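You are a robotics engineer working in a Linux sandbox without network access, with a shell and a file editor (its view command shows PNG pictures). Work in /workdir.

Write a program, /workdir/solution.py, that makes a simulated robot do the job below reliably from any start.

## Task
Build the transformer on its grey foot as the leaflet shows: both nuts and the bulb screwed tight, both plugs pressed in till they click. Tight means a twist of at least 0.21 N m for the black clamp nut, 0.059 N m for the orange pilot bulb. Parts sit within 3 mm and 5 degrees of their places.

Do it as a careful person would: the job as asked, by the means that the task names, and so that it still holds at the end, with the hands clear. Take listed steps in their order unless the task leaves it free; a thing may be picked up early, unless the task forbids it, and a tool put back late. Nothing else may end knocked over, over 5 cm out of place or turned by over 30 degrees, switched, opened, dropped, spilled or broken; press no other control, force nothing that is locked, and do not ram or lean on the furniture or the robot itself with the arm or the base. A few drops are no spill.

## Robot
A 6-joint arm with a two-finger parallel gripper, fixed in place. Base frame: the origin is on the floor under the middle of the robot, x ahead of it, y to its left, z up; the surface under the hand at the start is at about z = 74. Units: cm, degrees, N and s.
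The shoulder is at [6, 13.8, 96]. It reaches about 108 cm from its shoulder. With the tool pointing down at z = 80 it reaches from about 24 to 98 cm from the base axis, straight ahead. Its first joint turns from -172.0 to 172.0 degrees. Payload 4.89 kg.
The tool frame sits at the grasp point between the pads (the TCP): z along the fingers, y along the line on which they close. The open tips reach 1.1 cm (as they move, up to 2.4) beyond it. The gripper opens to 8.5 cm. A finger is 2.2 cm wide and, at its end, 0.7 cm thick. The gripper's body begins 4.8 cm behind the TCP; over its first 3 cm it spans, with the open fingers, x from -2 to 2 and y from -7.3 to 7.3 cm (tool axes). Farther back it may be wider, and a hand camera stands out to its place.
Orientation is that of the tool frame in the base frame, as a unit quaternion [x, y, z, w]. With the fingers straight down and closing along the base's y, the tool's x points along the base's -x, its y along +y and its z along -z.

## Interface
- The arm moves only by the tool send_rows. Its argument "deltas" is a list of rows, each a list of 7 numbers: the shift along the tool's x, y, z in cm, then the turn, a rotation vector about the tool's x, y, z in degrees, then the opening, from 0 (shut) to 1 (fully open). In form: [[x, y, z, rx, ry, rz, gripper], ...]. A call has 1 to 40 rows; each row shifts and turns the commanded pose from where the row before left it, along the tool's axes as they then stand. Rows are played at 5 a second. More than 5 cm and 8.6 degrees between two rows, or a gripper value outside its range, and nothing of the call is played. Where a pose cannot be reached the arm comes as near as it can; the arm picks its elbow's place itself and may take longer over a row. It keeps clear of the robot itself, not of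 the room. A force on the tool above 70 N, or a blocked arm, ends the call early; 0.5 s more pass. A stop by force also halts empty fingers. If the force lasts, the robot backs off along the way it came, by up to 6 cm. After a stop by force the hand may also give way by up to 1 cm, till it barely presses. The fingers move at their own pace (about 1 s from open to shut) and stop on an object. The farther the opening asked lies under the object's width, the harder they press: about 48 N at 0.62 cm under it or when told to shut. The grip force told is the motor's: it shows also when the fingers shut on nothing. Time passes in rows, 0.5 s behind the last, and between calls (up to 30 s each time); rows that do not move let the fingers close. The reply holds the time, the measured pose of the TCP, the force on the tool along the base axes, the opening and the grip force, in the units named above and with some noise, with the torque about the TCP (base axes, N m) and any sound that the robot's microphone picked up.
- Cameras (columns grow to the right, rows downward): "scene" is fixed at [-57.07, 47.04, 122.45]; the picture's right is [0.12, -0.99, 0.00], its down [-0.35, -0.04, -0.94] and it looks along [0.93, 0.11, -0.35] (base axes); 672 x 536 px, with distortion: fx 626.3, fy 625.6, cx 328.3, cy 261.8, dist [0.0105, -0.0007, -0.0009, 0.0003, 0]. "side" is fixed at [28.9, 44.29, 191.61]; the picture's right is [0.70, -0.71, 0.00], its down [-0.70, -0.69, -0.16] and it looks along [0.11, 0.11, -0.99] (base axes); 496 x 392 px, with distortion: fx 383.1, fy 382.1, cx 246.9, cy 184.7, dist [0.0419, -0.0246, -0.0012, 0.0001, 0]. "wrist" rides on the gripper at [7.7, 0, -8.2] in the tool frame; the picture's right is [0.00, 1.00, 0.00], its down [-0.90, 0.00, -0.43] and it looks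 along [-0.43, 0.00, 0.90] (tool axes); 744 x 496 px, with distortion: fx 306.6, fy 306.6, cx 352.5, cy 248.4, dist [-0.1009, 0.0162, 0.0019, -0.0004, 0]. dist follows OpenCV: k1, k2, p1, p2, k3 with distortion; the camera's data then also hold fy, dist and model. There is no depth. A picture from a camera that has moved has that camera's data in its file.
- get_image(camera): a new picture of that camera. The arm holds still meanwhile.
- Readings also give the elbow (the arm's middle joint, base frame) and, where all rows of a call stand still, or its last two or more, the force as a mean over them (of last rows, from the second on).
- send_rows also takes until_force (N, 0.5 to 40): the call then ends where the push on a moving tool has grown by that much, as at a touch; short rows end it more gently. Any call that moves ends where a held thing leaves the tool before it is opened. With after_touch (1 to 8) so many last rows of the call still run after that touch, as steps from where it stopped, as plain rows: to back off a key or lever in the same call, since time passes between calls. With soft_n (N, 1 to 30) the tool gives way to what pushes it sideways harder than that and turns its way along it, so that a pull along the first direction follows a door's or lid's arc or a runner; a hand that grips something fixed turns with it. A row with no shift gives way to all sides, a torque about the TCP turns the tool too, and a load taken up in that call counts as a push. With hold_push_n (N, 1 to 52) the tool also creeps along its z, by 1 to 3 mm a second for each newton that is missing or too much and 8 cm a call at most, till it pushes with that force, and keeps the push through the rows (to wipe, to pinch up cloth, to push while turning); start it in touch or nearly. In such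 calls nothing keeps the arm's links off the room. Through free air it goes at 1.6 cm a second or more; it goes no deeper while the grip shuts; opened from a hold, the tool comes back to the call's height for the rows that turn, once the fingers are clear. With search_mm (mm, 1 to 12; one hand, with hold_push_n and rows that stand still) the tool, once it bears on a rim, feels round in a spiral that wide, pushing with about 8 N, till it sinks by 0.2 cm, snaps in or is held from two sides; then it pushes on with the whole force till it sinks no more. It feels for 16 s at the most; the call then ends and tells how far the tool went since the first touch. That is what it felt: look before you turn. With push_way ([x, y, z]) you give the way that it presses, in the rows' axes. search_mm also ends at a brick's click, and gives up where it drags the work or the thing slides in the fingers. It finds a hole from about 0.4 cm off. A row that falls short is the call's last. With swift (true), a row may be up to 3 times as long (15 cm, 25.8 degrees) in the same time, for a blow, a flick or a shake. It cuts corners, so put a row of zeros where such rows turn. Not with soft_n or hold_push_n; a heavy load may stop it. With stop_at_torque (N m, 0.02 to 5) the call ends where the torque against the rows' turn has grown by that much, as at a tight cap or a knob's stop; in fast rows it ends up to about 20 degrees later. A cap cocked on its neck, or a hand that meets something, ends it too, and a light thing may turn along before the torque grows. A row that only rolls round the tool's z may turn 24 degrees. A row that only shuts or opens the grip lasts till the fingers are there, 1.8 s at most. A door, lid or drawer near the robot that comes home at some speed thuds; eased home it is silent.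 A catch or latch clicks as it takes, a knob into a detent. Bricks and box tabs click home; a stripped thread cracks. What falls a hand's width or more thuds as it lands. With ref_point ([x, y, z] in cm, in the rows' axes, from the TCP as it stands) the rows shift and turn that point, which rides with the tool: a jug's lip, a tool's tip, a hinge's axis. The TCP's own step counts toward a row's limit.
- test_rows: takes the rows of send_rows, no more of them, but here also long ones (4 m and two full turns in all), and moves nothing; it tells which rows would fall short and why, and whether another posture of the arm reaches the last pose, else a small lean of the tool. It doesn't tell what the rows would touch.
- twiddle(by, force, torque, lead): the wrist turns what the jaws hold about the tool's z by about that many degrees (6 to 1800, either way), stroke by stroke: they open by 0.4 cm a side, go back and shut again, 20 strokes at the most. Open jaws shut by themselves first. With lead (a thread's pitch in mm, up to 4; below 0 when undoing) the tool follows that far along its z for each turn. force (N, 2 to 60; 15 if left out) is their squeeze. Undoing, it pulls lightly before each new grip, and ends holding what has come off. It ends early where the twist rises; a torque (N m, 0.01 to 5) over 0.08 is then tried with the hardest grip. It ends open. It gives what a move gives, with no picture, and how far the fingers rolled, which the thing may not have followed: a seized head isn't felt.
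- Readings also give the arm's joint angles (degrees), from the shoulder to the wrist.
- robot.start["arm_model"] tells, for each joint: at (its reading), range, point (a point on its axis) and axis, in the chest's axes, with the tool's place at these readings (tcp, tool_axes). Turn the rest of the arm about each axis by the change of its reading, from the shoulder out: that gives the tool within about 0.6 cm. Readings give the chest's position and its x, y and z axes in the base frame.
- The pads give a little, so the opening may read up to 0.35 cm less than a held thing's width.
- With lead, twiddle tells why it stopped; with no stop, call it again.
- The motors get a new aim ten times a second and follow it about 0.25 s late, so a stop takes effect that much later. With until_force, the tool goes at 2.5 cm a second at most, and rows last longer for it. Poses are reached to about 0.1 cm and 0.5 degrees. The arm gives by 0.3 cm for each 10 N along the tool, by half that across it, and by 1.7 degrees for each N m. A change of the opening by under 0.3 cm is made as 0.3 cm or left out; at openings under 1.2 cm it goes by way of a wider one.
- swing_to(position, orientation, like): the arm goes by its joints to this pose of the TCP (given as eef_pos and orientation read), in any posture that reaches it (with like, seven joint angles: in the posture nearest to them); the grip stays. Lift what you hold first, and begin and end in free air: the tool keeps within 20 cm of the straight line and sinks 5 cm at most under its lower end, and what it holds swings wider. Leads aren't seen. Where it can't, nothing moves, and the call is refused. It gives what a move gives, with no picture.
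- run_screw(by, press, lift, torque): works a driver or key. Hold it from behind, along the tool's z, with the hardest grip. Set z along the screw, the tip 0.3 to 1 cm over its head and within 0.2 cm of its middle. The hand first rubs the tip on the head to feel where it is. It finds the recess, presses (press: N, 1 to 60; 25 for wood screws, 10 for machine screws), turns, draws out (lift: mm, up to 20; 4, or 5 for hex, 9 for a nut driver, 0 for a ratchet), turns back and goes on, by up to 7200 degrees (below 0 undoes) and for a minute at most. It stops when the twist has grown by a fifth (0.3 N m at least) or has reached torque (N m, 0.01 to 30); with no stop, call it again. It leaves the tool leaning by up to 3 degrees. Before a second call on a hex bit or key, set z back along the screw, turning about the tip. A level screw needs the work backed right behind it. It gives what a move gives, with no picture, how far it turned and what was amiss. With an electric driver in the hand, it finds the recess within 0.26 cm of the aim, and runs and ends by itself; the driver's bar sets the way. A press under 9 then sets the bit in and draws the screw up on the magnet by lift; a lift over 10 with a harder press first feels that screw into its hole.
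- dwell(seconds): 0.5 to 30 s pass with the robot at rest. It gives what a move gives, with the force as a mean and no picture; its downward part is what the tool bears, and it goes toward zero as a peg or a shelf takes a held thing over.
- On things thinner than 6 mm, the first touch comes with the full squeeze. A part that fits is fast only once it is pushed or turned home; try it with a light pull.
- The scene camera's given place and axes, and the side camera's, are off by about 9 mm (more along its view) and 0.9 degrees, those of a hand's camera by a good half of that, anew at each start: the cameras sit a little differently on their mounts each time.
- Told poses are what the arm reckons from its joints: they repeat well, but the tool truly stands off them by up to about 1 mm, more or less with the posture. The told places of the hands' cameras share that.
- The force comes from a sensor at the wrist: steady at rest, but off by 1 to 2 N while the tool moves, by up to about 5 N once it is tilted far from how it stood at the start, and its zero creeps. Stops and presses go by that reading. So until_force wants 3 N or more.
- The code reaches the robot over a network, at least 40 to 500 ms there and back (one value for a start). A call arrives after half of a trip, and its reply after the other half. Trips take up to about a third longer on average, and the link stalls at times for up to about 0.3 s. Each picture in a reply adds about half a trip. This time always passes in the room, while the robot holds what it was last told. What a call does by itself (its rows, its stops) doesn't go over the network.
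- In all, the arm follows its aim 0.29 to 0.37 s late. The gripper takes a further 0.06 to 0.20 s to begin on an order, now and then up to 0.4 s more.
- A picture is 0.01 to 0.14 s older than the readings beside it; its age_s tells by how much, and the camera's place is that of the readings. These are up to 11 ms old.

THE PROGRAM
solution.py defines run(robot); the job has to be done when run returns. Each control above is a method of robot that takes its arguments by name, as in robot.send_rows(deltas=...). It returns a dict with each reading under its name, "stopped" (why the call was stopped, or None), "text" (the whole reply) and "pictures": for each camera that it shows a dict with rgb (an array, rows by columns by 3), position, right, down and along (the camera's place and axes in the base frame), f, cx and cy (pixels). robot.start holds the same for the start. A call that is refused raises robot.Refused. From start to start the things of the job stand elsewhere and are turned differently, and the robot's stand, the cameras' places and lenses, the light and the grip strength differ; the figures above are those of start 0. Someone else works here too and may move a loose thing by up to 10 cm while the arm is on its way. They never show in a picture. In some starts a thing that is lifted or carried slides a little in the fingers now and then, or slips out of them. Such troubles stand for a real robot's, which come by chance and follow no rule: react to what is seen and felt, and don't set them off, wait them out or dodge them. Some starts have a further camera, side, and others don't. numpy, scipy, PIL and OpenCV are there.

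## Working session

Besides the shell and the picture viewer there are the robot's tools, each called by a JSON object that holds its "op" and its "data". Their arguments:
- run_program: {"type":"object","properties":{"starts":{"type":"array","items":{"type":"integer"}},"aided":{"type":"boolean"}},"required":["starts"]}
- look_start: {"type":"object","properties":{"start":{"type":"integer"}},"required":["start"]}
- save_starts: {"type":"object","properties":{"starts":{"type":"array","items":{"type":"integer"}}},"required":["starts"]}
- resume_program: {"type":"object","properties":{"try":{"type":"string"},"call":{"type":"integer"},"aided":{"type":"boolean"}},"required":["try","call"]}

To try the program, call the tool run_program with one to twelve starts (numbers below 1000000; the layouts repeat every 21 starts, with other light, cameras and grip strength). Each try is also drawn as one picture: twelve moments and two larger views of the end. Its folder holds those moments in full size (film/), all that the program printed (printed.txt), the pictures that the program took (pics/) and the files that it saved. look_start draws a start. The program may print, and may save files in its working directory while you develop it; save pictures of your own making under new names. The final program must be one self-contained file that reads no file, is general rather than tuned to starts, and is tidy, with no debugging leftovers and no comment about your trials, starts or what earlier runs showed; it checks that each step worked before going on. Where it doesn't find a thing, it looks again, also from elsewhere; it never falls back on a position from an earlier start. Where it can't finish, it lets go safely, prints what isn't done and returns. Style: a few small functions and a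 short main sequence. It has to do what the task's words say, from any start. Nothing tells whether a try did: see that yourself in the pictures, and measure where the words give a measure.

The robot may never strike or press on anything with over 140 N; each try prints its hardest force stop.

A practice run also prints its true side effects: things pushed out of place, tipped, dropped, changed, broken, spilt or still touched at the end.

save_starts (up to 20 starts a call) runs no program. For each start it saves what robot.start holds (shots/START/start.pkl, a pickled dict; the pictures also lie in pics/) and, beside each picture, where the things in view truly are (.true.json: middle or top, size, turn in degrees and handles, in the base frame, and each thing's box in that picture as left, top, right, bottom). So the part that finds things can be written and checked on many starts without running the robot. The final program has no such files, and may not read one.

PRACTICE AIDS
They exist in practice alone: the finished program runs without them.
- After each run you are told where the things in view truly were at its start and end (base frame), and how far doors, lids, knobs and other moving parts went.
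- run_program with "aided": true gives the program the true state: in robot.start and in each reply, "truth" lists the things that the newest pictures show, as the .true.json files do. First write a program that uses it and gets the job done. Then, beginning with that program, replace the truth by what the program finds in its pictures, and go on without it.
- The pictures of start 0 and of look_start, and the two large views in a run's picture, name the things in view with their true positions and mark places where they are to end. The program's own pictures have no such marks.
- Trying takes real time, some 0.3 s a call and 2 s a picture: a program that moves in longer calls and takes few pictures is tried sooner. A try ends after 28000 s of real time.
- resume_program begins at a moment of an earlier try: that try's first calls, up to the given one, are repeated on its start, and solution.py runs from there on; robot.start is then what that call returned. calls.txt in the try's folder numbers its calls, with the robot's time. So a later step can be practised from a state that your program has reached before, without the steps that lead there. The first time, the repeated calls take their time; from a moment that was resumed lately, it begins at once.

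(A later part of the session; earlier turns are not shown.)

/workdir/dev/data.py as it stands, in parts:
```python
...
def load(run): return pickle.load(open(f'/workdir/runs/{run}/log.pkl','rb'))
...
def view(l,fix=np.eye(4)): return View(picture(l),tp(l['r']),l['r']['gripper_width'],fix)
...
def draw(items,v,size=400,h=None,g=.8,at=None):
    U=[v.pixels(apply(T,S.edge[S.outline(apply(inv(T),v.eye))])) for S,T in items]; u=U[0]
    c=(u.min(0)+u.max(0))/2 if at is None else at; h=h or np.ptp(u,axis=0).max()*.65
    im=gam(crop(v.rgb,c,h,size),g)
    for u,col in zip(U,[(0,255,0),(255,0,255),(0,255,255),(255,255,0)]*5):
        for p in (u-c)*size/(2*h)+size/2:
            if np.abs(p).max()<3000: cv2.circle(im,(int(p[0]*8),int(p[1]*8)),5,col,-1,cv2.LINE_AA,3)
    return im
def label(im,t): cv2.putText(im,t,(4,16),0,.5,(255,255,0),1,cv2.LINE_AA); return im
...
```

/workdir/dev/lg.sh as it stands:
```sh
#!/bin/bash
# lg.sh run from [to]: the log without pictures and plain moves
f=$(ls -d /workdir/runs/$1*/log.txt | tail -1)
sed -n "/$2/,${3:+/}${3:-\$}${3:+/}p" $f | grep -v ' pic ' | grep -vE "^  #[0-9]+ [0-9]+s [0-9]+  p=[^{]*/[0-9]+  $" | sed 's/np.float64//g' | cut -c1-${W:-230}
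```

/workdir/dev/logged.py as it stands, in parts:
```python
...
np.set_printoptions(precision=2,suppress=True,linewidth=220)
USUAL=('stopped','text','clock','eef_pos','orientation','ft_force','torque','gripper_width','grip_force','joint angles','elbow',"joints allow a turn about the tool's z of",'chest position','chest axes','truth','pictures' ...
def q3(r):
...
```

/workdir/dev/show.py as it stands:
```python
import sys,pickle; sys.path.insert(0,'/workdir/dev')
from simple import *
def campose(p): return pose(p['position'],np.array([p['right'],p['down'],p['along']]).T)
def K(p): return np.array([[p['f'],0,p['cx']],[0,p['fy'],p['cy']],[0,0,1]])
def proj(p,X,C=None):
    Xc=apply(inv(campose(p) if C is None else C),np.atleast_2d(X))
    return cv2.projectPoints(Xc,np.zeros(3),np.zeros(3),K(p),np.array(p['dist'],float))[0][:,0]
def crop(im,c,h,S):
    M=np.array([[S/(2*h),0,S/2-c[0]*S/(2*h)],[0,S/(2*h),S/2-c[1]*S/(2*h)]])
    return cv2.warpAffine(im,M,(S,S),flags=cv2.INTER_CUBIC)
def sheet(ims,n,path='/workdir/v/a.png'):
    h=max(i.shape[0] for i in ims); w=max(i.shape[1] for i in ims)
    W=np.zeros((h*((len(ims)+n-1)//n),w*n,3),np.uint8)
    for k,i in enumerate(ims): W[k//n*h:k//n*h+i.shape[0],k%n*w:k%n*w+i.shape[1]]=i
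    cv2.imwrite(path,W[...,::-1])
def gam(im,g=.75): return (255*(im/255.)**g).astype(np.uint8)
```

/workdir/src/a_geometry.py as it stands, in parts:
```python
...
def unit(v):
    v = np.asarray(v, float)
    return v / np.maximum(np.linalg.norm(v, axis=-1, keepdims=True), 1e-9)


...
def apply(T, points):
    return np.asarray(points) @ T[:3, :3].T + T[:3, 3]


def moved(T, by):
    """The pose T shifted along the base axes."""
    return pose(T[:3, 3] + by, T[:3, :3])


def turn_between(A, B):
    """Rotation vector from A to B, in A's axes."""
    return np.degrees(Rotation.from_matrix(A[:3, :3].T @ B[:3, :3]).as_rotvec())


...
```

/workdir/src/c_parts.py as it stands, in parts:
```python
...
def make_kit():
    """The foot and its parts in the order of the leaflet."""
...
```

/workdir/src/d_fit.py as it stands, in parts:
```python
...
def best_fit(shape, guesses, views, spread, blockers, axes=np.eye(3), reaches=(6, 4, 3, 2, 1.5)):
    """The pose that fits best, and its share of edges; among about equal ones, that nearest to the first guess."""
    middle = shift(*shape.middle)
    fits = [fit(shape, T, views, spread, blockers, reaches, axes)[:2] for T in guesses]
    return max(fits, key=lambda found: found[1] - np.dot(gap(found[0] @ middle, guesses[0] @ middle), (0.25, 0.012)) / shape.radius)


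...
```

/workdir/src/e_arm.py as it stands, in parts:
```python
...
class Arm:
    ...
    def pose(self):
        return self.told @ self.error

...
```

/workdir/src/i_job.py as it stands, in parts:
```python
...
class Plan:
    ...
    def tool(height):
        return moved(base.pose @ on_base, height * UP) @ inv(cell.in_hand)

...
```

```bash
cd /workdir && python dev/sum.py 024 && dev/lg.sh 024_start4 "== sad" "== bar" && dev/lg.sh 024_start4 "== bulb" | head -70
```

```text
024_start4: | park@32 SL49 | core@55 L0 | blue@77 L4 | red@99 BL30 L0 | yoke@136 L0 | sadd@158 L2 slid d-0.3
      [! Trouble: the saddle does not sit in its place.] L2 | bar@215 L1 | nut@237 L1 | nut@259 L1 | plug@281 BL2 L52 d0.4 s-0.1 | hold@330 BL44 L45 d0.4 s-0.1 | bulb@379 L21 slid
      [! Trouble: the bulb does not sit in its place.] (bulb 0.11 [-7.86  9.87 -8.63]) (bulb 0.1 [ 5.28 10.16  0.22]) (bulb 0.0 [3.36 9.53 0.29]) (bulb 0.07 [-7.2  -2.57  0.04]) (bulb 0.02 [-10.47  10.17  -0.1 ]) (bulb 0.06 [ 3.83 -2.4  -0.47]) (bulb 0.06 [-7.32 -2.52  0.18]) (bulb 0.0 [3.52 9.88 0.44])
      [! Trouble: the bulb is not to be found.] (bulb 0.07 [ 5.89  9.78 -0.34]) (bulb 0.09 [ 2.86 10.17 -0.66]) (bulb 0.07 [ 3.18 10.15 -0.45]) (bulb 0.08 [-5.89 10.   -0.1 ]) (bulb 0.11 [-10.26  10.03  -0.27]) (bulb 0.14 [-10.57  10.05  -0.32]) (bulb 0.1 [-7.04  9.9   0.13]) (bulb 0.1 [-8.46 10.03 -0.28])
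      [! Trouble: the bulb is not to be found.]
      [! GAVE UP bulb] | end@552 t=855
024_start5: | park@32 BL4 SL59 slid d0.9 s-0.1 | core@75 L0 | blue@97 L1 | red@119 L0 | yoke@141 L9 | sadd@163 L17 slid low0.64
      [! Trouble: the saddle does not meet the yoke.] L2 slid low0.59 d0.4 r0.4 low0.58 d-0.4
      [! Trouble: the saddle does not sit in its place.] L11 low0.6 | bar@274 L7 d2.5 s0.1 | nut@297 L1 | nut@319 L0 | plug@341 BL2 SL45 L6 low0.54 d0.2 s-0.0 | hold@409 SL46 L0 d0.5 s-0.1 | bulb@462 L8 slid slid HEARD 'thud'} T0.0
      [! Trouble: the bulb did not come tight.] T-0.01
      [! Trouble: the bulb did not come tight.] (bulb 0.96 [ 5.04 -1.19 -8.55])
      [! Trouble: there is no way to take the bulb.]
      [! GAVE UP bulb] | end@594 t=1397
== saddle 158 t=281
locate saddle 1.18 [-0.06  0.06  0.01]
take saddle shift [0.01 0.41] [0.87 0.91] lean 2.0 grasp [-0.    0.    2.62] [0. 1. 0.] [ 0.  0. -1.] 4.8 yoke
  #167 347s 3 until_force=8 p=34.28 40.67 76.71 F=-0.2 -0.3 0.2 M=0.05 -0.06 0.02 w=4.84/0  
   slid? 0.56 0.87
   held [-0.4  -0.01  0.48] [-0.   -2.51 -0.03] 0.87
      base [0. 0. 0.] [-0.    0.   -0.06] 0.84
   held [ 0. -0. -0.] [ 0.   -0.13 -0.01] 0.84
      base [0.   0.02 0.  ] [-0.    0.    0.05] 0.83
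  #175 360s 9 until_force=7 p=47.68 58.81 87.60 F=-0.1 -0.3 1.1 M=0.02 -0.01 0.03 w=3.04/51 stopped in row 9: touch 
down to -0.27
  #179 366s 13  p=49.94 62.59 94.64 F=-0.6 0.4 0.7 M=-0.12 -0.09 0.05 w=4.76/0 q3=33.2/33.2  
sits saddle [-0.22  0.03  0.02] [0.61 0.58 0.28] 0.83
! Trouble: the saddle does not sit in its place.
  #181 368s 2  p=49.94 62.58 94.65 F=-0.6 0.5 0.6 M=-0.07 -0.07 0.03 w=4.76/0 q3=33.2/33.2  
  #182 370s 5  p=50.90 64.01 99.37 F=-0.8 0.0 1.1 M=-0.09 -0.09 0.03 w=4.76/0 q3=7.3/7.2  
  #183 371s 3 until_force=25 p=50.86 63.88 100.28 F=-0.3 0.4 0.8 M=-0.03 -0.08 0.03 w=4.76/0 q3=1.2/0.0  
  #184 374s 6 until_force=10 p=48.58 60.77 100.39 F=-0.1 0.8 0.5 M=-0.11 -0.03 0.02 w=4.76/0 q3=33.8/33.8  
sits saddle [-0.3   0.1  -0.03] [-2.5   0.76  0.14] 0.9
take saddle shift [0.02 0.64] [0.86 0.83] lean 2.0 grasp [-0.    0.    1.92] [0. 1. 0.] [ 0.  0. -1.] 4.8 yoke
  #202 398s 3 until_force=8 p=47.62 58.81 86.84 F=-0.4 -0.1 0.4 M=-0.02 -0.06 0.01 w=4.76/0  
   held [-0.01 -0.02 -0.  ] [ 0.02  0.1  -0.09] 0.77
      base [ 0.   -0.01  0.  ] [-0.    0.    0.21] 0.85
   held [-0.    0.01 -0.  ] [0.   0.02 0.02] 0.8
      base [0.   0.01 0.  ] [-0.   -0.   -0.18] 0.86
  #210 408s 8 until_force=7 p=47.85 58.80 86.86 F=-1.0 -0.5 0.8 M=0.06 -0.14 0.01 w=3.2/50 stopped in row 8: touch 
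down to 0.09
  #214 415s 13  p=49.96 62.51 94.64 F=-0.6 0.3 0.4 M=-0.08 -0.03 0.02 w=4.76/0 q3=33.3/33.2  
sits saddle [ 0.02 -0.    0.02] [0.22 0.1  0.4 ] 0.83
== bar 215 t=346
== bulb 379 t=644
  #380 723s 11  p=90.12 45.89 85.05 F=0.1 -1.3 0.1 M=0.16 0.02 0.03 w=0.0/41 q3=22.3/22.4  {'stops so far': '1, the hardest at 70 N'}
  #382 726s 8  p=88.26 50.04 85.80 F=0.1 -1.0 -0.2 M=0.13 -0.01 0.06 w=0.0/41 q3=18.6/18.3  {'stops so far': '1, the hardest at 70 N'}
  #384 729s 2  p=88.26 50.03 85.80 F=-0.2 -0.9 -0.3 M=0.15 -0.03 0.07 w=3.48/0 q3=18.6/18.3  {'stops so far': '1, the hardest at 70 N'}
  #385 732s 12  p=88.66 48.48 83.50 F=0.1 -1.1 -0.3 M=0.13 0.03 0.07 w=3.48/0  {'stops so far': '1, the hardest at 70 N'}
take bulb shift [0.13 2.06] [0.68 0.55] lean 21.0 grasp [-0.65  0.    4.18] [0. 1. 0.] [ 0.38  0.   -0.92] 3.4 holder
  #387 734s 3  p=89.25 48.80 81.76 F=0.3 -1.2 -0.2 M=0.15 0.06 0.08 w=3.48/0  {'stops so far': '1, the hardest at 70 N'}
  #388 736s 3 until_force=8 p=90.01 49.56 78.91 F=0.3 -1.4 0.1 M=0.16 0.05 0.10 w=3.48/0 q3=32.1/32.1  {'stops so far': '1, the hardest at 70 N'}
  #389 738s 2  p=90.02 49.55 78.91 F=0.4 -1.6 0.0 M=0.18 0.10 0.12 w=1.8/19 q3=31.2/31.0  {'stops so far': '1, the hardest at 70 N'}
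  #390 740s 4  p=90.02 49.54 82.62 F=0.1 -1.2 -0.5 M=0.16 0.01 0.05 w=1.8/19 q3=30.2/30.1  {'stops so far': '1, the hardest at 70 N'}
  #391 743s 12  p=50.98 53.45 88.67 F=-0.4 -1.4 -0.4 M=0.22 0.02 0.08 w=1.8/19  {'stops so far': '1, the hardest at 70 N'}
   slid? 0.22 0.64
   held [-0.3  -0.    0.18] [ 0.01 -0.35 -0.01] 0.64
      base [-0.03 -0.02 -0.01] [ 0.   -0.    0.11] 0.95
  #393 745s 3  p=50.76 53.13 87.66 F=0.1 -1.4 -0.0 M=0.15 0.05 0.09 w=1.8/19  {'stops so far': '1, the hardest at 70 N'}
   held [ 0. -0.  0.] [ 0.02  0.   -0.01] 0.67
      base [-0. -0. -0.] [ 0.   -0.    0.16] 0.95
  #395 747s 3  p=50.82 53.16 87.26 F=0.1 -1.4 0.3 M=0.15 0.03 0.07 w=1.8/18  {'stops so far': '1, the hardest at 70 N'}
  #396 749s 8 until_force=7 p=50.83 53.17 86.39 F=0.1 -1.2 -0.1 M=0.14 0.02 0.08 w=1.76/18 stopped in row 8: touch {'stops so far': '1, the hardest at 70 N'}
down to 0.22
  #397 750s 2  p=50.84 53.18 86.39 F=0.1 -1.3 -0.4 M=0.14 0.01 0.06 w=3.48/0  {'stops so far': '1, the hardest at 70 N'}
  #398 752s 5  p=49.62 51.94 91.12 F=0.1 -1.7 -0.5 M=0.19 0.03 0.07 w=3.48/0  {'stops so far': '1, the hardest at 70 N'}
  #400 755s 10  p=52.70 53.50 92.76 F=-0.5 -0.6 0.1 M=0.03 -0.04 0.01 w=3.48/0  {'stops so far': '1, the hardest at 70 N'}
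sits bulb [ 0.01 -0.03  0.72] [ 1.2   0.02 -0.04] 0.35
! Trouble: the bulb does not sit in its place.
  #402 757s 2  p=52.70 53.50 92.77 F=-0.4 -0.5 0.1 M=0.04 -0.08 0.01 w=3.48/0  {'stops so far': '1, the hardest at 70 N'}
  #403 758s 5  p=52.69 53.50 97.79 F=-0.3 -0.6 0.1 M=0.05 -0.01 0.01 w=3.48/0  {'stops so far': '1, the hardest at 70 N'}
  #404 760s 3 until_force=25 p=52.69 53.50 98.73 F=-0.1 -0.2 0.3 M=0.02 0.00 0.01 w=3.48/0  {'stops so far': '1, the hardest at 70 N'}
  #405 761s 2 until_force=10 p=52.70 53.51 98.72 F=-0.0 -0.3 0.2 M=0.03 0.02 0.01 w=3.48/0  {'stops so far': '1, the hardest at 70 N'}
  #406 763s 5  p=46.60 51.84 100.68 F=-0.4 -1.0 0.1 M=0.19 0.01 0.00 w=3.48/0  {'stops so far': '1, the hardest at 70 N'}
  #408 768s 23  p=49.94 56.16 101.28 F=-0.3 -0.6 0.3 M=0.09 -0.01 0.02 w=3.48/0  {'stops so far': '1, the hardest at 70 N'}
  #410 771s 9  p=49.44 48.65 99.29 F=-0.2 -1.0 0.3 M=0.07 -0.01 0.01 w=3.48/0  {'stops so far': '1, the hardest at 70 N'}
  #412 774s 10  p=77.87 55.07 94.68 F=0.7 -0.9 0.2 M=0.12 0.00 0.09 w=3.48/0  {'stops so far': '1, the hardest at 70 N'}
  #414 777s 8  p=82.68 46.53 93.18 F=-0.1 -0.8 0.3 M=0.06 0.02 0.03 w=3.48/0  {'stops so far': '1, the hardest at 70 N'}
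  #416 780s 9  p=69.72 55.13 90.51 F=0.5 -2.2 -0.1 M=0.17 0.02 0.16 w=3.48/0  {'stops so far': '1, the hardest at 70 N'}
  #419 784s 11  p=51.67 55.00 92.79 F=-0.4 -0.2 -0.0 M=-0.02 -0.04 0.02 w=3.48/0  {'stops so far': '1, the hardest at 70 N'}
sits bulb [-0.01  0.04  0.73] [ 0.95 -1.02 -0.13] 0.45
  #421 785s 3  p=51.73 55.04 93.51 F=-0.6 -0.3 0.1 M=-0.03 -0.07 0.00 w=3.48/0  {'stops so far': '1, the hardest at 70 N'}
  #423 790s 17  p=52.38 53.02 93.51 F=-0.2 -0.1 0.3 M=-0.02 -0.01 0.02 w=3.48/0  {'stops so far': '1, the hardest at 70 N'}
locate bulb 0.11 [-7.86  9.87 -8.63]
  #425 792s 4  p=48.40 56.61 99.98 F=-0.7 -0.3 0.3 M=0.04 0.00 0.02 w=3.48/0  {'stops so far': '1, the hardest at 70 N'}
  #427 796s 10  p=52.58 41.39 96.82 F=-0.1 -2.2 0.2 M=0.20 0.06 0.03 w=3.48/0  {'stops so far': '1, the hardest at 70 N'}
locate bulb 0.1 [ 5.28 10.16  0.22]
  #429 798s 5  p=51.92 49.49 90.94 F=0.3 -1.0 -0.1 M=0.10 -0.01 0.01 w=3.48/0  {'stops so far': '1, the hardest at 70 N'}
  #431 802s 12  p=46.90 49.85 90.31 F=0.4 -1.6 -0.2 M=0.19 0.07 0.09 w=3.48/0  {'stops so far': '1, the hardest at 70 N'}
locate bulb 0.0 [3.36 9.53 0.29]
  #433 805s 7  p=31.71 38.98 100.27 F=-0.5 -0.8 0.1 M=-0.02 0.01 0.01 w=3.48/0  {'stops so far': '1, the hardest at 70 N'}
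  #435 809s 12  p=1.25 43.10 99.71 F=-0.6 0.1 0.3 M=-0.05 -0.02 0.04 w=3.48/0  {'stops so far': '1, the hardest at 70 N'}
  #437 811s 8  p=4.55 67.29 100.21 F=-0.4 0.3 0.4 M=0.04 -0.08 0.02 w=3.44/0  {'stops so far': '1, the hardest at 70 N'}
  #439 814s 8  p=31.42 67.90 100.30 F=-0.1 -0.1 0.1 M=-0.02 -0.08 0.01 w=3.48/0  {'stops so far': '1, the hardest at 70 N'}
  #441 817s 9  p=61.95 62.86 99.71 F=0.2 -1.2 0.4 M=0.10 -0.03 -0.01 w=3.48/0  {'stops so far': '1, the hardest at 70 N'}
  #443 820s 10  p=80.91 62.78 96.74 F=0.6 -2.7 -0.2 M=0.34 0.01 0.26 w=3.48/0  {'stops so far': '1, the hardest at 70 N'}
  #445 823s 9  p=88.46 37.22 99.77 F=0.2 -1.6 -0.5 M=0.13 -0.01 0.06 w=3.48/0  {'stops so far': '1, the hardest at 70 N'}
  #447 826s 8  p=63.63 39.63 100.44 F=-0.8 -0.2 0.0 M=-0.05 -0.04 0.02 w=3.44/0  {'stops so far': '1, the hardest at 70 N'}
  #449 828s 7  p=51.82 55.06 91.49 F=-0.2 0.1 0.2 M=0.01 0.02 0.02 w=3.48/0  {'stops so far': '1, the hardest at 70 N'}
  #451 831s 8  p=52.39 44.43 88.44 F=-0.2 -2.0 0.7 M=0.14 0.05 0.03 w=3.48/0  {'stops so far': '1, the hardest at 70 N'}
locate bulb 0.07 [-7.2  -2.57  0.04]
  #453 834s 5  p=51.94 49.43 90.89 F=0.1 -1.6 -0.1 M=0.21 -0.04 -0.02 w=3.48/0  {'stops so far': '1, the hardest at 70 N'}
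  #455 838s 12  p=46.89 49.85 90.27 F=0.5 -1.6 0.0 M=0.19 0.09 0.10 w=3.44/0  {'stops so far': '1, the hardest at 70 N'}
locate bulb 0.02 [-10.47  10.17  -0.1 ]
  #457 841s 7  p=50.48 53.47 91.54 F=-0.4 -0.6 0.1 M=0.08 -0.04 0.02 w=3.48/0  {'stops so far': '1, the hardest at 70 N'}
  #459 846s 18  p=51.77 54.93 91.53 F=-0.2 -0.6 0.2 M=0.04 -0.03 0.01 w=3.48/0  {'stops so far': '1, the hardest at 70 N'}
locate bulb 0.06 [ 3.83 -2.4  -0.47]
  #461 849s 3  p=51.72 55.05 91.41 F=-0.0 -0.4 0.3 M=0.02 -0.04 0.02 w=3.44/0  {'stops so far': '1, the hardest at 70 N'}
  #463 852s 8  p=52.38 44.48 88.56 F=-0.0 -2.1 0.4 M=0.21 0.03 0.01 w=3.48/0  {'stops so far': '1, the hardest at 70 N'}
locate bulb 0.06 [-7.32 -2.52  0.18]
  #465 856s 5  p=51.93 49.40 90.89 F=0.2 -1.1 -0.1 M=0.08 0.01 0.03 w=3.48/0  {'stops so far': '1, the hardest at 70 N'}
  #467 859s 12  p=46.99 49.95 90.35 F=0.4 -1.4 -0.1 M=0.11 0.07 0.07 w=3.48/0  {'stops so far': '1, the hardest at 70 N'}
locate bulb 0.0 [3.52 9.88 0.44]
! Trouble: the bulb is not to be found.
```

```bash
cd /workdir/dev && cat look.py; sed -i "s/'mean force')/'mean force','stops so far')/" logged.py; ./lg.sh 024_start4 "== park" "== core" | cut -c1-170; OMP_NUM_THREADS=1 python look.py 024_start4 400 90 352 345 386 392 394 399 401
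```

```text
# look.py RUN size halfwidth cx cy call... : crops of logged pictures by call number (halfwidth 0: whole picture)
from data import *
import glob,os
run=os.path.basename(sorted(glob.glob(f'/workdir/runs/{sys.argv[1]}*'))[-1])
D=load(run); size,h,cx,cy=map(int,sys.argv[2:6]); L=[l for l in D['log'] if l['cam']=='wrist']
def one(n):
    l=min(L,key=lambda l:abs(l['n']-n)); im=picture(l)['rgb']
    return label(gam(crop(im,np.array([cx,cy]),h,size) if h else cv2.resize(im,(size,size*2//3),interpolation=cv2.INTER_AREA),.8),str(l['n']))
ims=[one(int(i)) for i in sys.argv[6:]]
sheet(ims,min(len(ims),1200//size))
== park 32 t=74
locate bulb 1.06 [ 0.01 -0.03 -0.02]
take bulb shift [0.04 0.86] [0.85 0.85] lean 49.0 grasp [1.57 0.   3.74] [ 0. -1.  0.] [-0.61  0.   -0.79] 3.4 board
  #41 101s 3 until_force=8 p=70.76 52.46 77.46 F=0.0 -2.6 0.3 M=0.22 0.01 -0.02 w=3.48/0  
   held [-0.03 -0.01 -0.02] [ 0.01 -0.01 -0.01] 0.84
      base [ 0.02 -0.06  0.  ] [-0.07 -0.05 -0.15] 0.75
   held [0. 0. 0.] [-0.01  0.01  0.  ] 0.79
      base [ 0.03 -0.01  0.01] [-0.04 -0.06  0.09] 0.78
  #49 116s 11 until_force=7 p=89.26 49.15 78.57 F=0.0 -2.1 0.4 M=0.29 0.00 0.19 w=1.8/17 stopped in row 11: touch 
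down to 0.06
  #52 123s 16  p=86.68 51.64 85.15 F=0.2 -0.8 -0.5 M=0.11 -0.02 0.04 w=3.48/0 q3=22.0/21.8  
  #54 126s 8  p=89.61 48.11 85.95 F=-0.1 -0.9 -0.1 M=0.16 -0.02 0.01 w=3.48/0 q3=16.3/15.9  
== core 55 t=118
```

View /workdir/v/a.png

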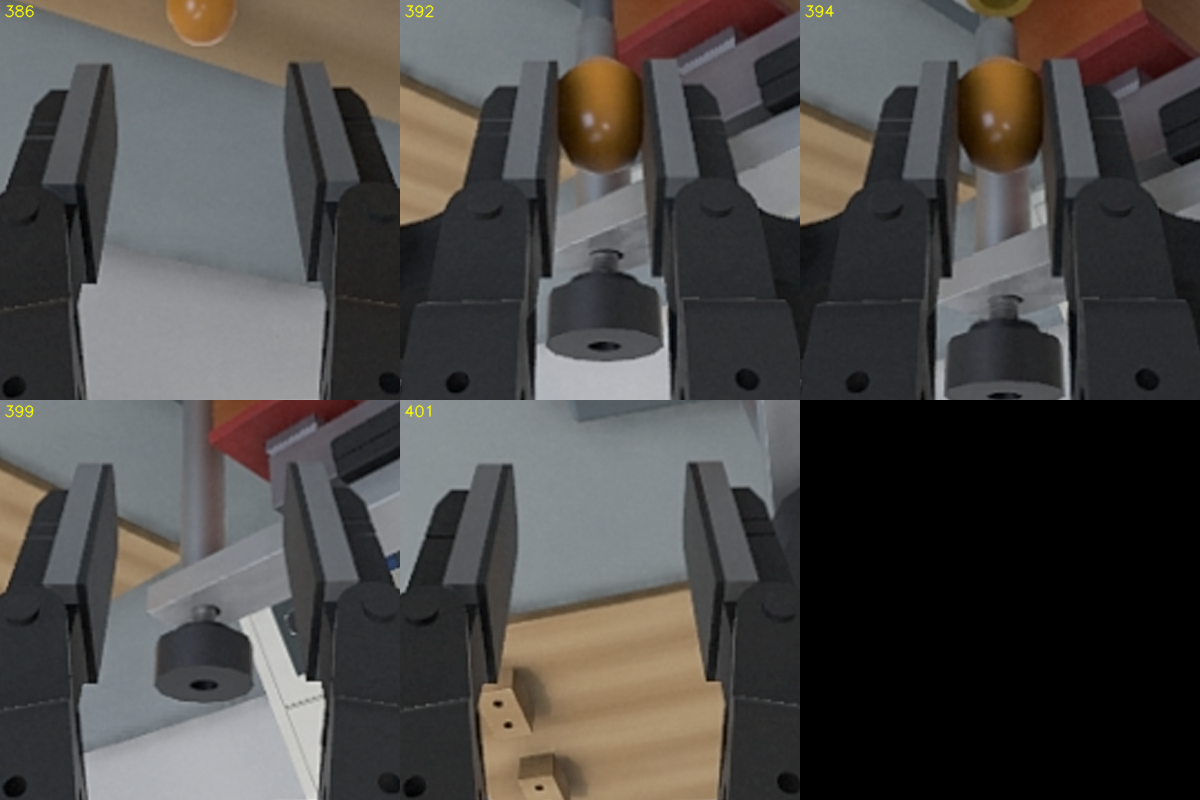

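```bash
cd /workdir/dev && OMP_NUM_THREADS=1 python look.py 024_start4 400 80 352 240 386 392 394 399 401 420
```

```text
(no output)
```

View /workdir/v/a.png

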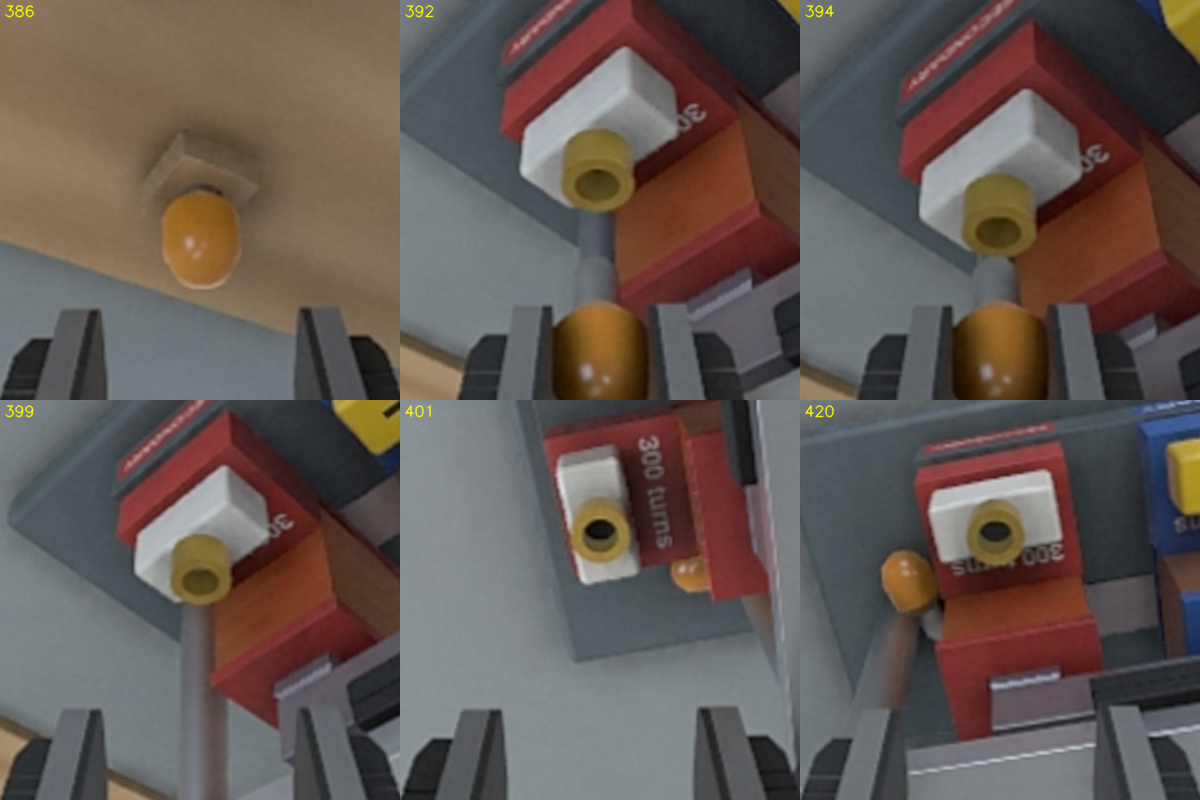

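```bash
cd /workdir && for f in runs/0*/log.txt; do awk -v F=$(basename $(dirname $f)) '/^take/{t=$2" "$3; sub(/shift/,"",t); match($0,/lean [0-9.]+/); l=substr($0,RSTART,RLENGTH)} /slid\?/{s=$2" "$3; getline; if ($0~/held/){ gsub(/[][]/," "); if ($2*$2+$4*$4>0.02) {printf "%s %s %s [%s] held %s %s ry %s", F,t,l,s,$2,$4,$6; p=1; printf "\n"}}} /^(down to|searched|rocked|sits)/{if(p){print "        ",$0; if($1=="sits")p=0}}' $f; done | cut -c1-130 | tail -75
```

```text
020_start0 core  lean 0.0 [0.56 0.84] held -0.3 0.17 ry -3.57
         down to -0.01
         sits core [-0.03 -0.01 -0.02] [ 0.17  0.14 -0.04] 0.86
020_start0 red coil lean 6.0 [0.38 0.9] held -0.11 0.53 ry -3.95
         down to -0.03
         sits red coil [-0.03  0.04  0.  ] [ 0.06 -0.32 -0.38] 0.83
020_start1 core  lean 0.0 [0.53 0.75] held 0.33 0.05 ry 2.63
         down to 0.13
         sits core [-0.   -0.   -0.05] [ 0.1  -0.1   0.11] 0.73
020_start1 blue coil lean 0.0 [0.22 0.86] held 0.02 1.14 ry 0.28
         down to -0.02
         sits blue coil [-0.04  0.01  0.01] [-0.05  0.23  0.12] 0.8
020_start1 saddle  lean 3.0 [0.16 0.72] held 0.11 0.2 ry 2.55
         down to 0.2
         sits saddle [-0.04 -0.05  0.02] [0.2  0.05 0.13] 0.84
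021_start0 bulb  lean 59.0 [0.6 0.76] held -0.17 0.45 ry 7.73
         down to 0.48
         searched to 0.31
         rocked to 0.29
021_start0 core  lean 0.0 [0.62 0.9] held 0.06 -0.17 ry 0.15
         down to -0.04
         sits core [-0.05  0.04 -0.03] [0.22 0.16 0.01] 0.83
022_start2 bulb  lean 62.0 [0.32 0.79] held -0.22 0.4 ry 7.87
         down to 0.58
         searched to -0.52
024_start4 saddle  lean 2.0 [0.56 0.87] held -0.4 0.48 ry -2.51
         down to -0.27
         sits saddle [-0.22  0.03  0.02] [0.61 0.58 0.28] 0.83
024_start4 bulb  lean 21.0 [0.22 0.64] held -0.3 0.18 ry -0.35
         down to 0.22
         sits bulb [ 0.01 -0.03  0.72] [ 1.2   0.02 -0.04] 0.35
024_start5 bulb  lean 59.0 [0.6 0.85] held -0.2 0.27 ry 0.5
         down to 0.89
         searched to -0.09
         down to -0.01
         sits core [-0.02 -0.04  0.01] [-0.07  0.24  0.23] 0.78
024_start5 saddle  lean 17.0 [0.27 0.66] held -0.43 0.47 ry -0.19
024_start5 saddle  lean 2.0 [0.49 0.66] held -0.37 0.44 ry -2.76
         down to 0.42
         rocked to 0.41
         down to -0.37
         sits saddle [-0.28 -0.01 -0.08] [1.12 0.83 0.21] 0.88
024_start5 bulb  lean 8.0 [0.56 0.72] held 0.09 0.36 ry 8.86
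         down to -0.01
         sits bulb [ 0.04 -0.16  0.19] [ 0.85  1.41 -0.08] 0.44
```

```bash
cd /workdir && dev/lg.sh 024_start5 "== sad" "== bar" | cut -c1-170 | grep -v "base \["; dev/lg.sh 024_start5 "== bulb" | cut -c1-250 | head -60
```

```text
== saddle 163 t=307
locate saddle 1.07 [ 0.05  0.09 -0.19]
  #169 368s 20  p=59.95 65.23 82.16 F=-0.8 1.0 0.4 M=-0.12 -0.11 0.04 w=4.84/0 q3=9.4/9.0  
take saddle shift [0.02 1.34] [0.75 0.66] lean 17.0 grasp [-0.    0.    3.02] [0. 1. 0.] [ 0.  0. -1.] 4.8 yoke
  #171 370s 3  p=59.81 64.70 80.22 F=-0.8 1.1 -0.3 M=-0.13 -0.10 0.03 w=4.84/0 q3=16.2/16.4  
  #172 372s 3 until_force=8 p=59.51 63.93 77.36 F=-1.0 0.9 0.4 M=-0.11 -0.13 0.03 w=4.84/0 q3=23.0/23.0  
  #173 374s 2  p=59.50 63.94 77.40 F=-1.0 0.9 0.8 M=-0.12 -0.09 0.03 w=3.08/39 q3=23.0/23.1  
  #174 375s 3  p=59.52 63.97 79.88 F=-1.0 0.9 0.0 M=-0.11 -0.13 0.02 w=3.08/39 q3=20.9/20.8  
   slid? 0.27 0.66
   held [-0.43  0.01  0.47] [ 0.04 -0.19 -0.02] 0.66
   slid? 0.64 0.65
   held [ 0.    0.01 -0.  ] [ 0.04 -0.01 -0.01] 0.64
  #180 387s 9 until_force=7 p=70.78 17.76 87.98 F=-1.4 -0.3 6.2 M=0.09 0.04 0.03 w=3.2/39  
! Trouble: the saddle does not meet the yoke.
  #181 389s 5 until_force=25 p=70.71 17.85 90.47 F=0.1 0.1 -0.4 M=-0.02 0.02 -0.02 w=3.2/39  
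  #182 391s 6 until_force=10 p=70.73 17.76 94.48 F=-0.1 -0.1 -0.5 M=-0.02 -0.02 -0.02 w=3.2/38  
  #184 397s 10 until_force=5 p=40.78 26.76 77.22 F=0.0 0.4 0.2 M=-0.05 -0.04 -0.01 w=3.2/38 stopped in row 10: touch 
  #187 401s 3 until_force=25 p=40.78 26.77 83.27 F=-0.1 0.6 -0.5 M=-0.10 -0.01 -0.02 w=4.4/0  
  #188 402s 2 until_force=10 p=40.78 26.77 83.26 F=-0.0 0.5 -0.4 M=-0.11 -0.03 -0.02 w=4.4/0  
  #191 409s 10  p=80.83 19.24 99.42 F=-1.2 0.8 0.4 M=-0.11 -0.13 0.02 w=4.4/0 q3=18.2/18.2  
locate saddle 1.13 [-0.32 -0.26  0.26]
take saddle shift [0.02 0.78] [0.84 0.78] lean 2.0 grasp [-0.    0.    2.62] [0. 1. 0.] [ 0.  0. -1.] 4.8 yoke
  #203 429s 3 until_force=8 p=40.92 26.75 76.64 F=-0.5 -0.1 0.1 M=0.00 -0.08 0.00 w=4.8/0  
   slid? 0.49 0.66
   held [-0.37  0.01  0.44] [ 0.01 -2.76  0.04] 0.66
   slid? 0.59 0.69
   held [ 0.    0.01 -0.  ] [ 0.   -0.1   0.01] 0.59
  #211 442s 9 until_force=7 p=70.92 18.00 88.34 F=-0.6 0.0 0.6 M=-0.01 -0.10 0.00 w=3.04/39 stopped in row 7: touch 
down to 0.42
  #212 446s 16 hold_push_n=12 ref_point=[-0.25663626847835985, 0.04694677426361693, 3.0230636733400758] p=70.94 18.00 88.33 F=-2.1 1.0 11.0 M=0.09 -0.05 0.01 w=3.04/38  
rocked to 0.41
   slid? 0.58 0.69
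   held [-0. -0.  0.] [-0.01  0.02 -0.01] 0.58
   held [ 0. -0. -0.] [ 0.   -0.02 -0.  ] 0.65
  #218 454s 9 until_force=7 p=70.85 18.07 87.55 F=0.0 0.6 0.8 M=-0.08 -0.06 0.00 w=3.04/39 stopped in row 9: touch 
down to -0.37
sits saddle [-0.28 -0.01 -0.08] [1.12 0.83 0.21] 0.88
! Trouble: the saddle does not sit in its place.
  #226 465s 3 until_force=25 p=76.86 19.37 100.38 F=-1.0 0.5 -0.7 M=-0.07 -0.10 -0.02 w=4.76/0  
  #227 466s 2 until_force=10 p=76.87 19.37 100.38 F=-1.0 0.4 -0.4 M=-0.08 -0.13 -0.01 w=4.76/0  
  #228 470s 14  p=77.77 17.38 100.65 F=-1.2 0.8 -0.1 M=-0.06 -0.16 0.01 w=4.76/0 q3=34.5/34.6  
  #232 480s 26  p=78.95 22.28 99.69 F=-1.5 0.5 -0.2 M=-0.03 -0.16 0.01 w=4.76/0 q3=24.9/25.1  
sits saddle [-0.28 -0.1   0.05] [1.59 2.48 0.45] 0.79
take saddle shift [0.02 3.75] [0.78 0.89] lean 11.0 grasp [0.16 0.   1.91] [0. 1. 0.] [-0.13  0.   -0.99] 4.8 yoke
  #261 529s 3 until_force=8 p=70.91 18.14 86.65 F=-1.1 0.4 -0.2 M=-0.04 -0.15 0.03 w=4.76/0  
   held [0.01 0.01 0.01] [0.02 0.06 0.01] 0.72
   slid? 0.6 0.62
   held [0. 0. 0.] [-0.   -0.05 -0.  ] 0.6
  #269 540s 9 until_force=7 p=70.92 18.51 86.67 F=-0.3 0.1 0.0 M=-0.03 -0.08 0.02 w=3.2/39 stopped in row 9: touch 
down to 0.0
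sits saddle [-0.01  0.03  0.01] [-1.91  0.03 -0.07] 0.9
== bar 274 t=463
== bulb 462 t=792
take bulb shift [0.09 2.13] [0.92 0.85] lean 8.0 grasp [0.   0.   3.91] [ 0. -1.  0.] [-0.  0. -1.] 3.4 holder
  #471 904s 3 until_force=8 p=61.17 -27.56 78.69 F=-0.3 -0.0 0.1 M=0.00 -0.04 0.01 w=3.48/0  
   slid? 0.22 0.64
   held [-0.13  0.01 -0.03] [ 0.   -0.03 -0.  ] 0.64
      base [ 0. -0.  0.] [ 0.   -0.   -0.13] 0.87
   slid? 0.56 0.72
   held [0.09 0.01 0.36] [ 0.    8.86 -0.  ] 0.72
      base [-0.01  0.   -0.  ] [ 0.01  0.   -0.34] 0.84
  #479 918s 8 until_force=7 p=76.06 20.52 86.16 F=0.2 -0.1 0.2 M=0.01 0.01 0.02 w=1.76/17 stopped in row 8: touch 
down to -0.01
  #480 919s 2  p=76.14 20.13 86.15 F=3.3 -7.9 -0.4 M=0.28 0.09 -0.09 w=3.32/0  {'heard': 'thud'}
  #483 924s 9  p=80.63 22.31 91.78 F=-1.2 0.7 0.3 M=-0.07 -0.09 0.01 w=3.44/0 q3=30.6/30.4  
sits bulb [ 0.04 -0.16  0.19] [ 0.85  1.41 -0.08] 0.44
  #485 925s 2  p=80.64 22.31 91.77 F=-0.8 0.9 -0.1 M=-0.10 -0.10 0.02 w=3.04/0 q3=30.6/30.4  
  #489 932s 3 until_force=8 p=76.85 20.47 85.78 F=-0.3 -0.2 0.6 M=0.03 -0.04 -0.01 w=3.04/0  
  #490 934s twiddle by=1080 force=20 torque=0.07965 lead=1.2 p=76.85 20.47 85.79 F=-0.3 -0.2 0.7 M=0.05 -0.06 -0.01 w=0.0/32 the jaws are shut, and hold nothing {'fingers rolled': 0.0, 'strokes': 0}
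   twist 0.0 11
! Trouble: the bulb did not come tight.
  #509 958s 3 until_force=25 p=76.85 20.40 96.83 F=-0.1 0.2 -0.8 M=-0.02 -0.04 -0.02 w=3.0/0  
  #510 959s 2 until_force=10 p=76.85 20.40 96.82 F=-0.1 0.1 -0.6 M=0.00 -0.02 -0.03 w=3.0/0  
  #513 965s 12  p=78.96 22.32 99.77 F=-1.2 0.6 0.6 M=0.01 -0.13 -0.02 w=3.0/0 q3=24.6/24.7  
sits bulb [ 0.13 -0.18  0.12] [ 1.17  1.38 -0.54] 0.45
  #530 989s 3 until_force=8 p=76.94 20.55 85.68 F=-0.6 0.5 -0.3 M=-0.04 -0.13 -0.01 w=3.0/0  
  #531 991s twiddle by=1080 force=20 torque=0.07965 lead=1.2 p=76.94 20.55 85.69 F=-0.6 0.4 -0.3 M=-0.05 -0.11 -0.01 w=0.0/32 the jaws are shut, and hold nothing {'fingers rolled': 0.0, 'strokes': 0}
   twist -0.01 11
! Trouble: the bulb did not come tight.
  #550 1016s 3 until_force=25 p=76.87 20.64 96.74 F=-0.3 -0.3 -0.5 M=0.03 -0.05 -0.03 w=3.0/0  
  #551 1017s 2 until_force=10 p=76.87 20.64 96.73 F=-0.4 -0.2 -0.4 M=0.02 -0.04 -0.04 w=3.0/0  
  #554 1023s 12  p=79.02 22.32 99.73 F=-1.5 1.2 0.7 M=-0.08 -0.17 0.01 w=3.0/0 q3=23.6/23.6  
sits bulb [ 0.07 -0.24  0.09] [ 0.94  1.73 -0.27] 0.36
locate bulb 0.96 [ 5.04 -1.19 -8.55]
locate bulb 0.98 [0.03 0.05 0.11]
! Trouble: there is no way to take the bulb.
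  #593 1106s 3 until_force=25 p=80.56 14.45 89.43 F=0.0 -0.1 -0.4 M=0.01 -0.04 0.00 w=3.0/0  
  #594 1107s 2 until_force=10 p=80.56 14.45 89.41 F=-0.2 -0.1 -0.5 M=0.04 -0.11 -0.02 w=3.0/0  
! GAVE UP bulb
== end 594 t=1397
```

```bash
cd /workdir/dev && cat data.py; grep -h "^down to" ../runs/02[0-4]*/log.txt | wc -l; for f in ../runs/02[0-4]*/log.txt; do awk '/^take/{t=$2; s=0} /slid\?/{if($3>$2+.15)s=1} /^down to/{if(!s)print t,$3}' $f; done | sort | awk '{a[$1]=a[$1]" "$2} END{for(k in a)print k,a[k]}'; for f in ../runs/02[0-4]*/log.txt; do grep "^sits" $f; done | awk '{a[$2]=a[$2]" "$NF} END{for(k in a)print k,a[k]}'
```

```text
import sys; sys.path.insert(0,'/workdir/dev')
from logged import *
from h_cell import *
from world import NAMES,rough
from show import sheet,gam,crop
FULL=['007_start1','007_start17',*[f'008_start{s}' for s in(3,5,9,11,13,16,18)]]
PART=[f'008_start{s}' for s in(2,4,12,19,20)]
def load(run): return pickle.load(open(f'/workdir/runs/{run}/log.pkl','rb'))
def tp(r): return pose(r['eef_pos'],Rotation.from_quat(r['orientation']).as_matrix())
def view(l,fix=np.eye(4)): return View(picture(l),tp(l['r']),l['r']['gripper_width'],fix)
def views(D,tag,fix=np.eye(4)): return [view(l,fix) for l in D['log'] if l['tag']==tag and l['cam']=='wrist']
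class Fake:
    start={'eef_pos':[50,0,100],'orientation':[0,1,0,0],'gripper_width':8.5}
def truth_of(D,cell):
    out={}; nuts=list(D['truth'].get('black clamp nut',[]))
    for th in [cell.foot,*cell.parts,cell.leaflet,*cell.boards]:
        name=NAMES.get(th.name) or ('left' if th is cell.boards[0] else 'right')+' transformer parts board'
        L=([nuts.pop()] if nuts else []) if th.name=='nut' else D['truth'].get(name,[])
        if L: out[th]=L[0]
    return out
def draw(items,v,size=400,h=None,g=.8,at=None):
    U=[v.pixels(apply(T,S.edge[S.outline(apply(inv(T),v.eye))])) for S,T in items]; u=U[0]
    c=(u.min(0)+u.max(0))/2 if at is None else at; h=h or np.ptp(u,axis=0).max()*.65
    im=gam(crop(v.rgb,c,h,size),g)
    for u,col in zip(U,[(0,255,0),(255,0,255),(0,255,255),(255,255,0)]*5):
        for p in (u-c)*size/(2*h)+size/2:
            if np.abs(p).max()<3000: cv2.circle(im,(int(p[0]*8),int(p[1]*8)),5,col,-1,cv2.LINE_AA,3)
    return im
def label(im,t): cv2.putText(im,t,(4,16),0,.5,(255,255,0),1,cv2.LINE_AA); return im
def euler(T): return Rotation.from_matrix(T[:3,:3]).as_euler('ZYX',degrees=True)
76
core  -0.01 0.02 0.03 0.1
yoke  -0.04 -0.04 -0.06 -0.08 -0.08 0.02 0.12
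nut  0.01 0.05 0.08 0.09 0.12 0.15 0.15 0.15 0.75
red  -0.01 -0.01 -0.02 -0.03 -0.05 0.02
bulb  0.06
saddle  0.0 0.09 0.11
holder  0.09 0.1 0.41 0.46 1.43 1.44 1.48 1.49 1.49
plug  0.04 0.07 0.09 0.24 0.25 0.41 0.48
blue  -0.02 -0.03 -0.06 -0.08 -0.08 0.0
bar  -0.01 -0.06 0.11 0.55 2.5
core  0.86 0.73 0.83 0.73 0.92 0.84 0.78
yoke  0.95 0.96 0.92 0.87 0.85 0.88 0.8
nut  0.82 0.78 0.92 0.82 0.82 0.85 0.85 0.89 0.85 0.8 0.8
red  0.83 0.83 0.88 0.84 0.89 0.85 0.85
bulb  0.35 0.45 0.44 0.45 0.36
saddle  0.84 0.91 0.9 0.83 0.9 0.83 0.88 0.79 0.9
holder  0.9 0.9 0.89 0.87 0.88 0.82
plug  0.97 0.94 0.93 0.97 0.96 0.91 0.91 0.86
bar  0.95 0.91 0.94 0.92 0.8
blue  0.85 0.8 0.85 0.83 0.92 0.88 0.81
```

```bash
cd /workdir/dev && grep -H "sits bulb" ../runs/01*/log.txt | cut -c1-120; cat > t.py <<'EOF'
from data import *
def pic(run,n):
    D=load(run); fix=list(D['states'].values())[-1]['fix']
    return view(min((l for l in D['log'] if l['cam']=='wrist'),key=lambda l:abs(l['n']-n)),fix)
foot,parts=make_kit(); bulb=parts[-1]; sad=parts[4]
def G(p,y,z): y,z=unit(y),unit(z); return inv(pose(p,np.c_[np.cross(y,z),y,z]))
ims=[]
for run,n,th,g in (('024_start4',392,bulb,G([-.65,0,4.18],[0,1,0],[.38,0,-.92])),('024_start4',45,bulb,G([1.57,0,3.74],[0,-1,0],[-.61,0,-.79])),('024_start5',475,bulb,G([0,0,3.91],[0,-1,0],[0,0,-1])),('024_start5',477,bulb,G([0,0,3.91],[0,-1,0],[0,0,-1])),('024_start4',171,sad,G([0,0,2.62],[0,1,0],[0,0,-1])),('024_start5',176,sad,G([0,0,3.02],[0,1,0],[0,0,-1]))):
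    v=pic(run,n); tool=v.tool; T0=tool@g
    sight=unit(apply(T0,th.shape.middle)-v.eye); ax=np.c_[np.cross(tool[:3,1],sight),tool[:3,1],sight]
    out=[]
    for d in (-.6,-.3,0,.3,.6):
        T,s=best_fit(th.shape,[moved(T0,sight*d+ax[:,0]*a) for a in (0,-.2,.2)],[v],(.2,.03,.003,.2,1.5,.2),[],ax)
        out.append('%.1f: %.2f perp %.2f rot %.1f'%(d,s,(apply(T,th.shape.middle)-apply(T0,th.shape.middle))@ax[:,0],turn_between(np.eye(4),inv(tool)@T@inv(g))[1]))
        if d==0: ims.append(label(draw([(th.shape,T),(th.shape,T0)],v),str(n)))
    print(n,' | '.join(out))
sheet(ims,3)
EOF
OMP_NUM_THREADS=1 python t.py
```

```text
../runs/018_start18/log.txt:sits bulb [-0.02  0.03  0.59] [-0.37  0.17 -0.26] 0.9
../runs/018_start18/log.txt:sits bulb [-0.05 -0.01  0.13] [1.08 0.58 1.23] 0.91
392 -0.6: 0.47 perp -0.10 rot -0.2 | -0.3: 0.53 perp -0.25 rot 0.0 | 0.0: 0.54 perp -0.20 rot -0.7 | 0.3: 0.63 perp -0.23 rot -0.4 | 0.6: 0.65 perp -0.25 rot 0.4
45 -0.6: 0.61 perp -0.14 rot -0.3 | -0.3: 0.61 perp -0.11 rot -0.3 | 0.0: 0.88 perp -0.06 rot -0.4 | 0.3: 0.91 perp -0.08 rot 0.4 | 0.6: 0.77 perp -0.11 rot 0.3
475 -0.6: 0.55 perp -0.22 rot -0.6 | -0.3: 0.58 perp -0.22 rot 0.3 | 0.0: 0.63 perp -0.17 rot -0.7 | 0.3: 0.63 perp -0.18 rot -0.1 | 0.6: 0.64 perp -0.19 rot 0.8
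477 -0.6: 0.49 perp -0.21 rot -0.5 | -0.3: 0.62 perp -0.22 rot 0.1 | 0.0: 0.61 perp -0.23 rot 0.3 | 0.3: 0.67 perp -0.18 rot -0.8 | 0.6: 0.63 perp -0.20 rot -0.0
171 -0.6: 0.50 perp 0.14 rot -1.7 | -0.3: 0.54 perp 0.12 rot -3.3 | 0.0: 0.60 perp 0.03 rot 0.2 | 0.3: 0.75 perp 0.02 rot -1.3 | 0.6: 0.87 perp 0.01 rot -2.9
176 -0.6: 0.47 perp 0.07 rot 0.6 | -0.3: 0.51 perp 0.05 rot -0.8 | 0.0: 0.55 perp -0.07 rot 3.6 | 0.3: 0.56 perp -0.08 rot 1.8 | 0.6: 0.64 perp -0.08 rot 0.3
```

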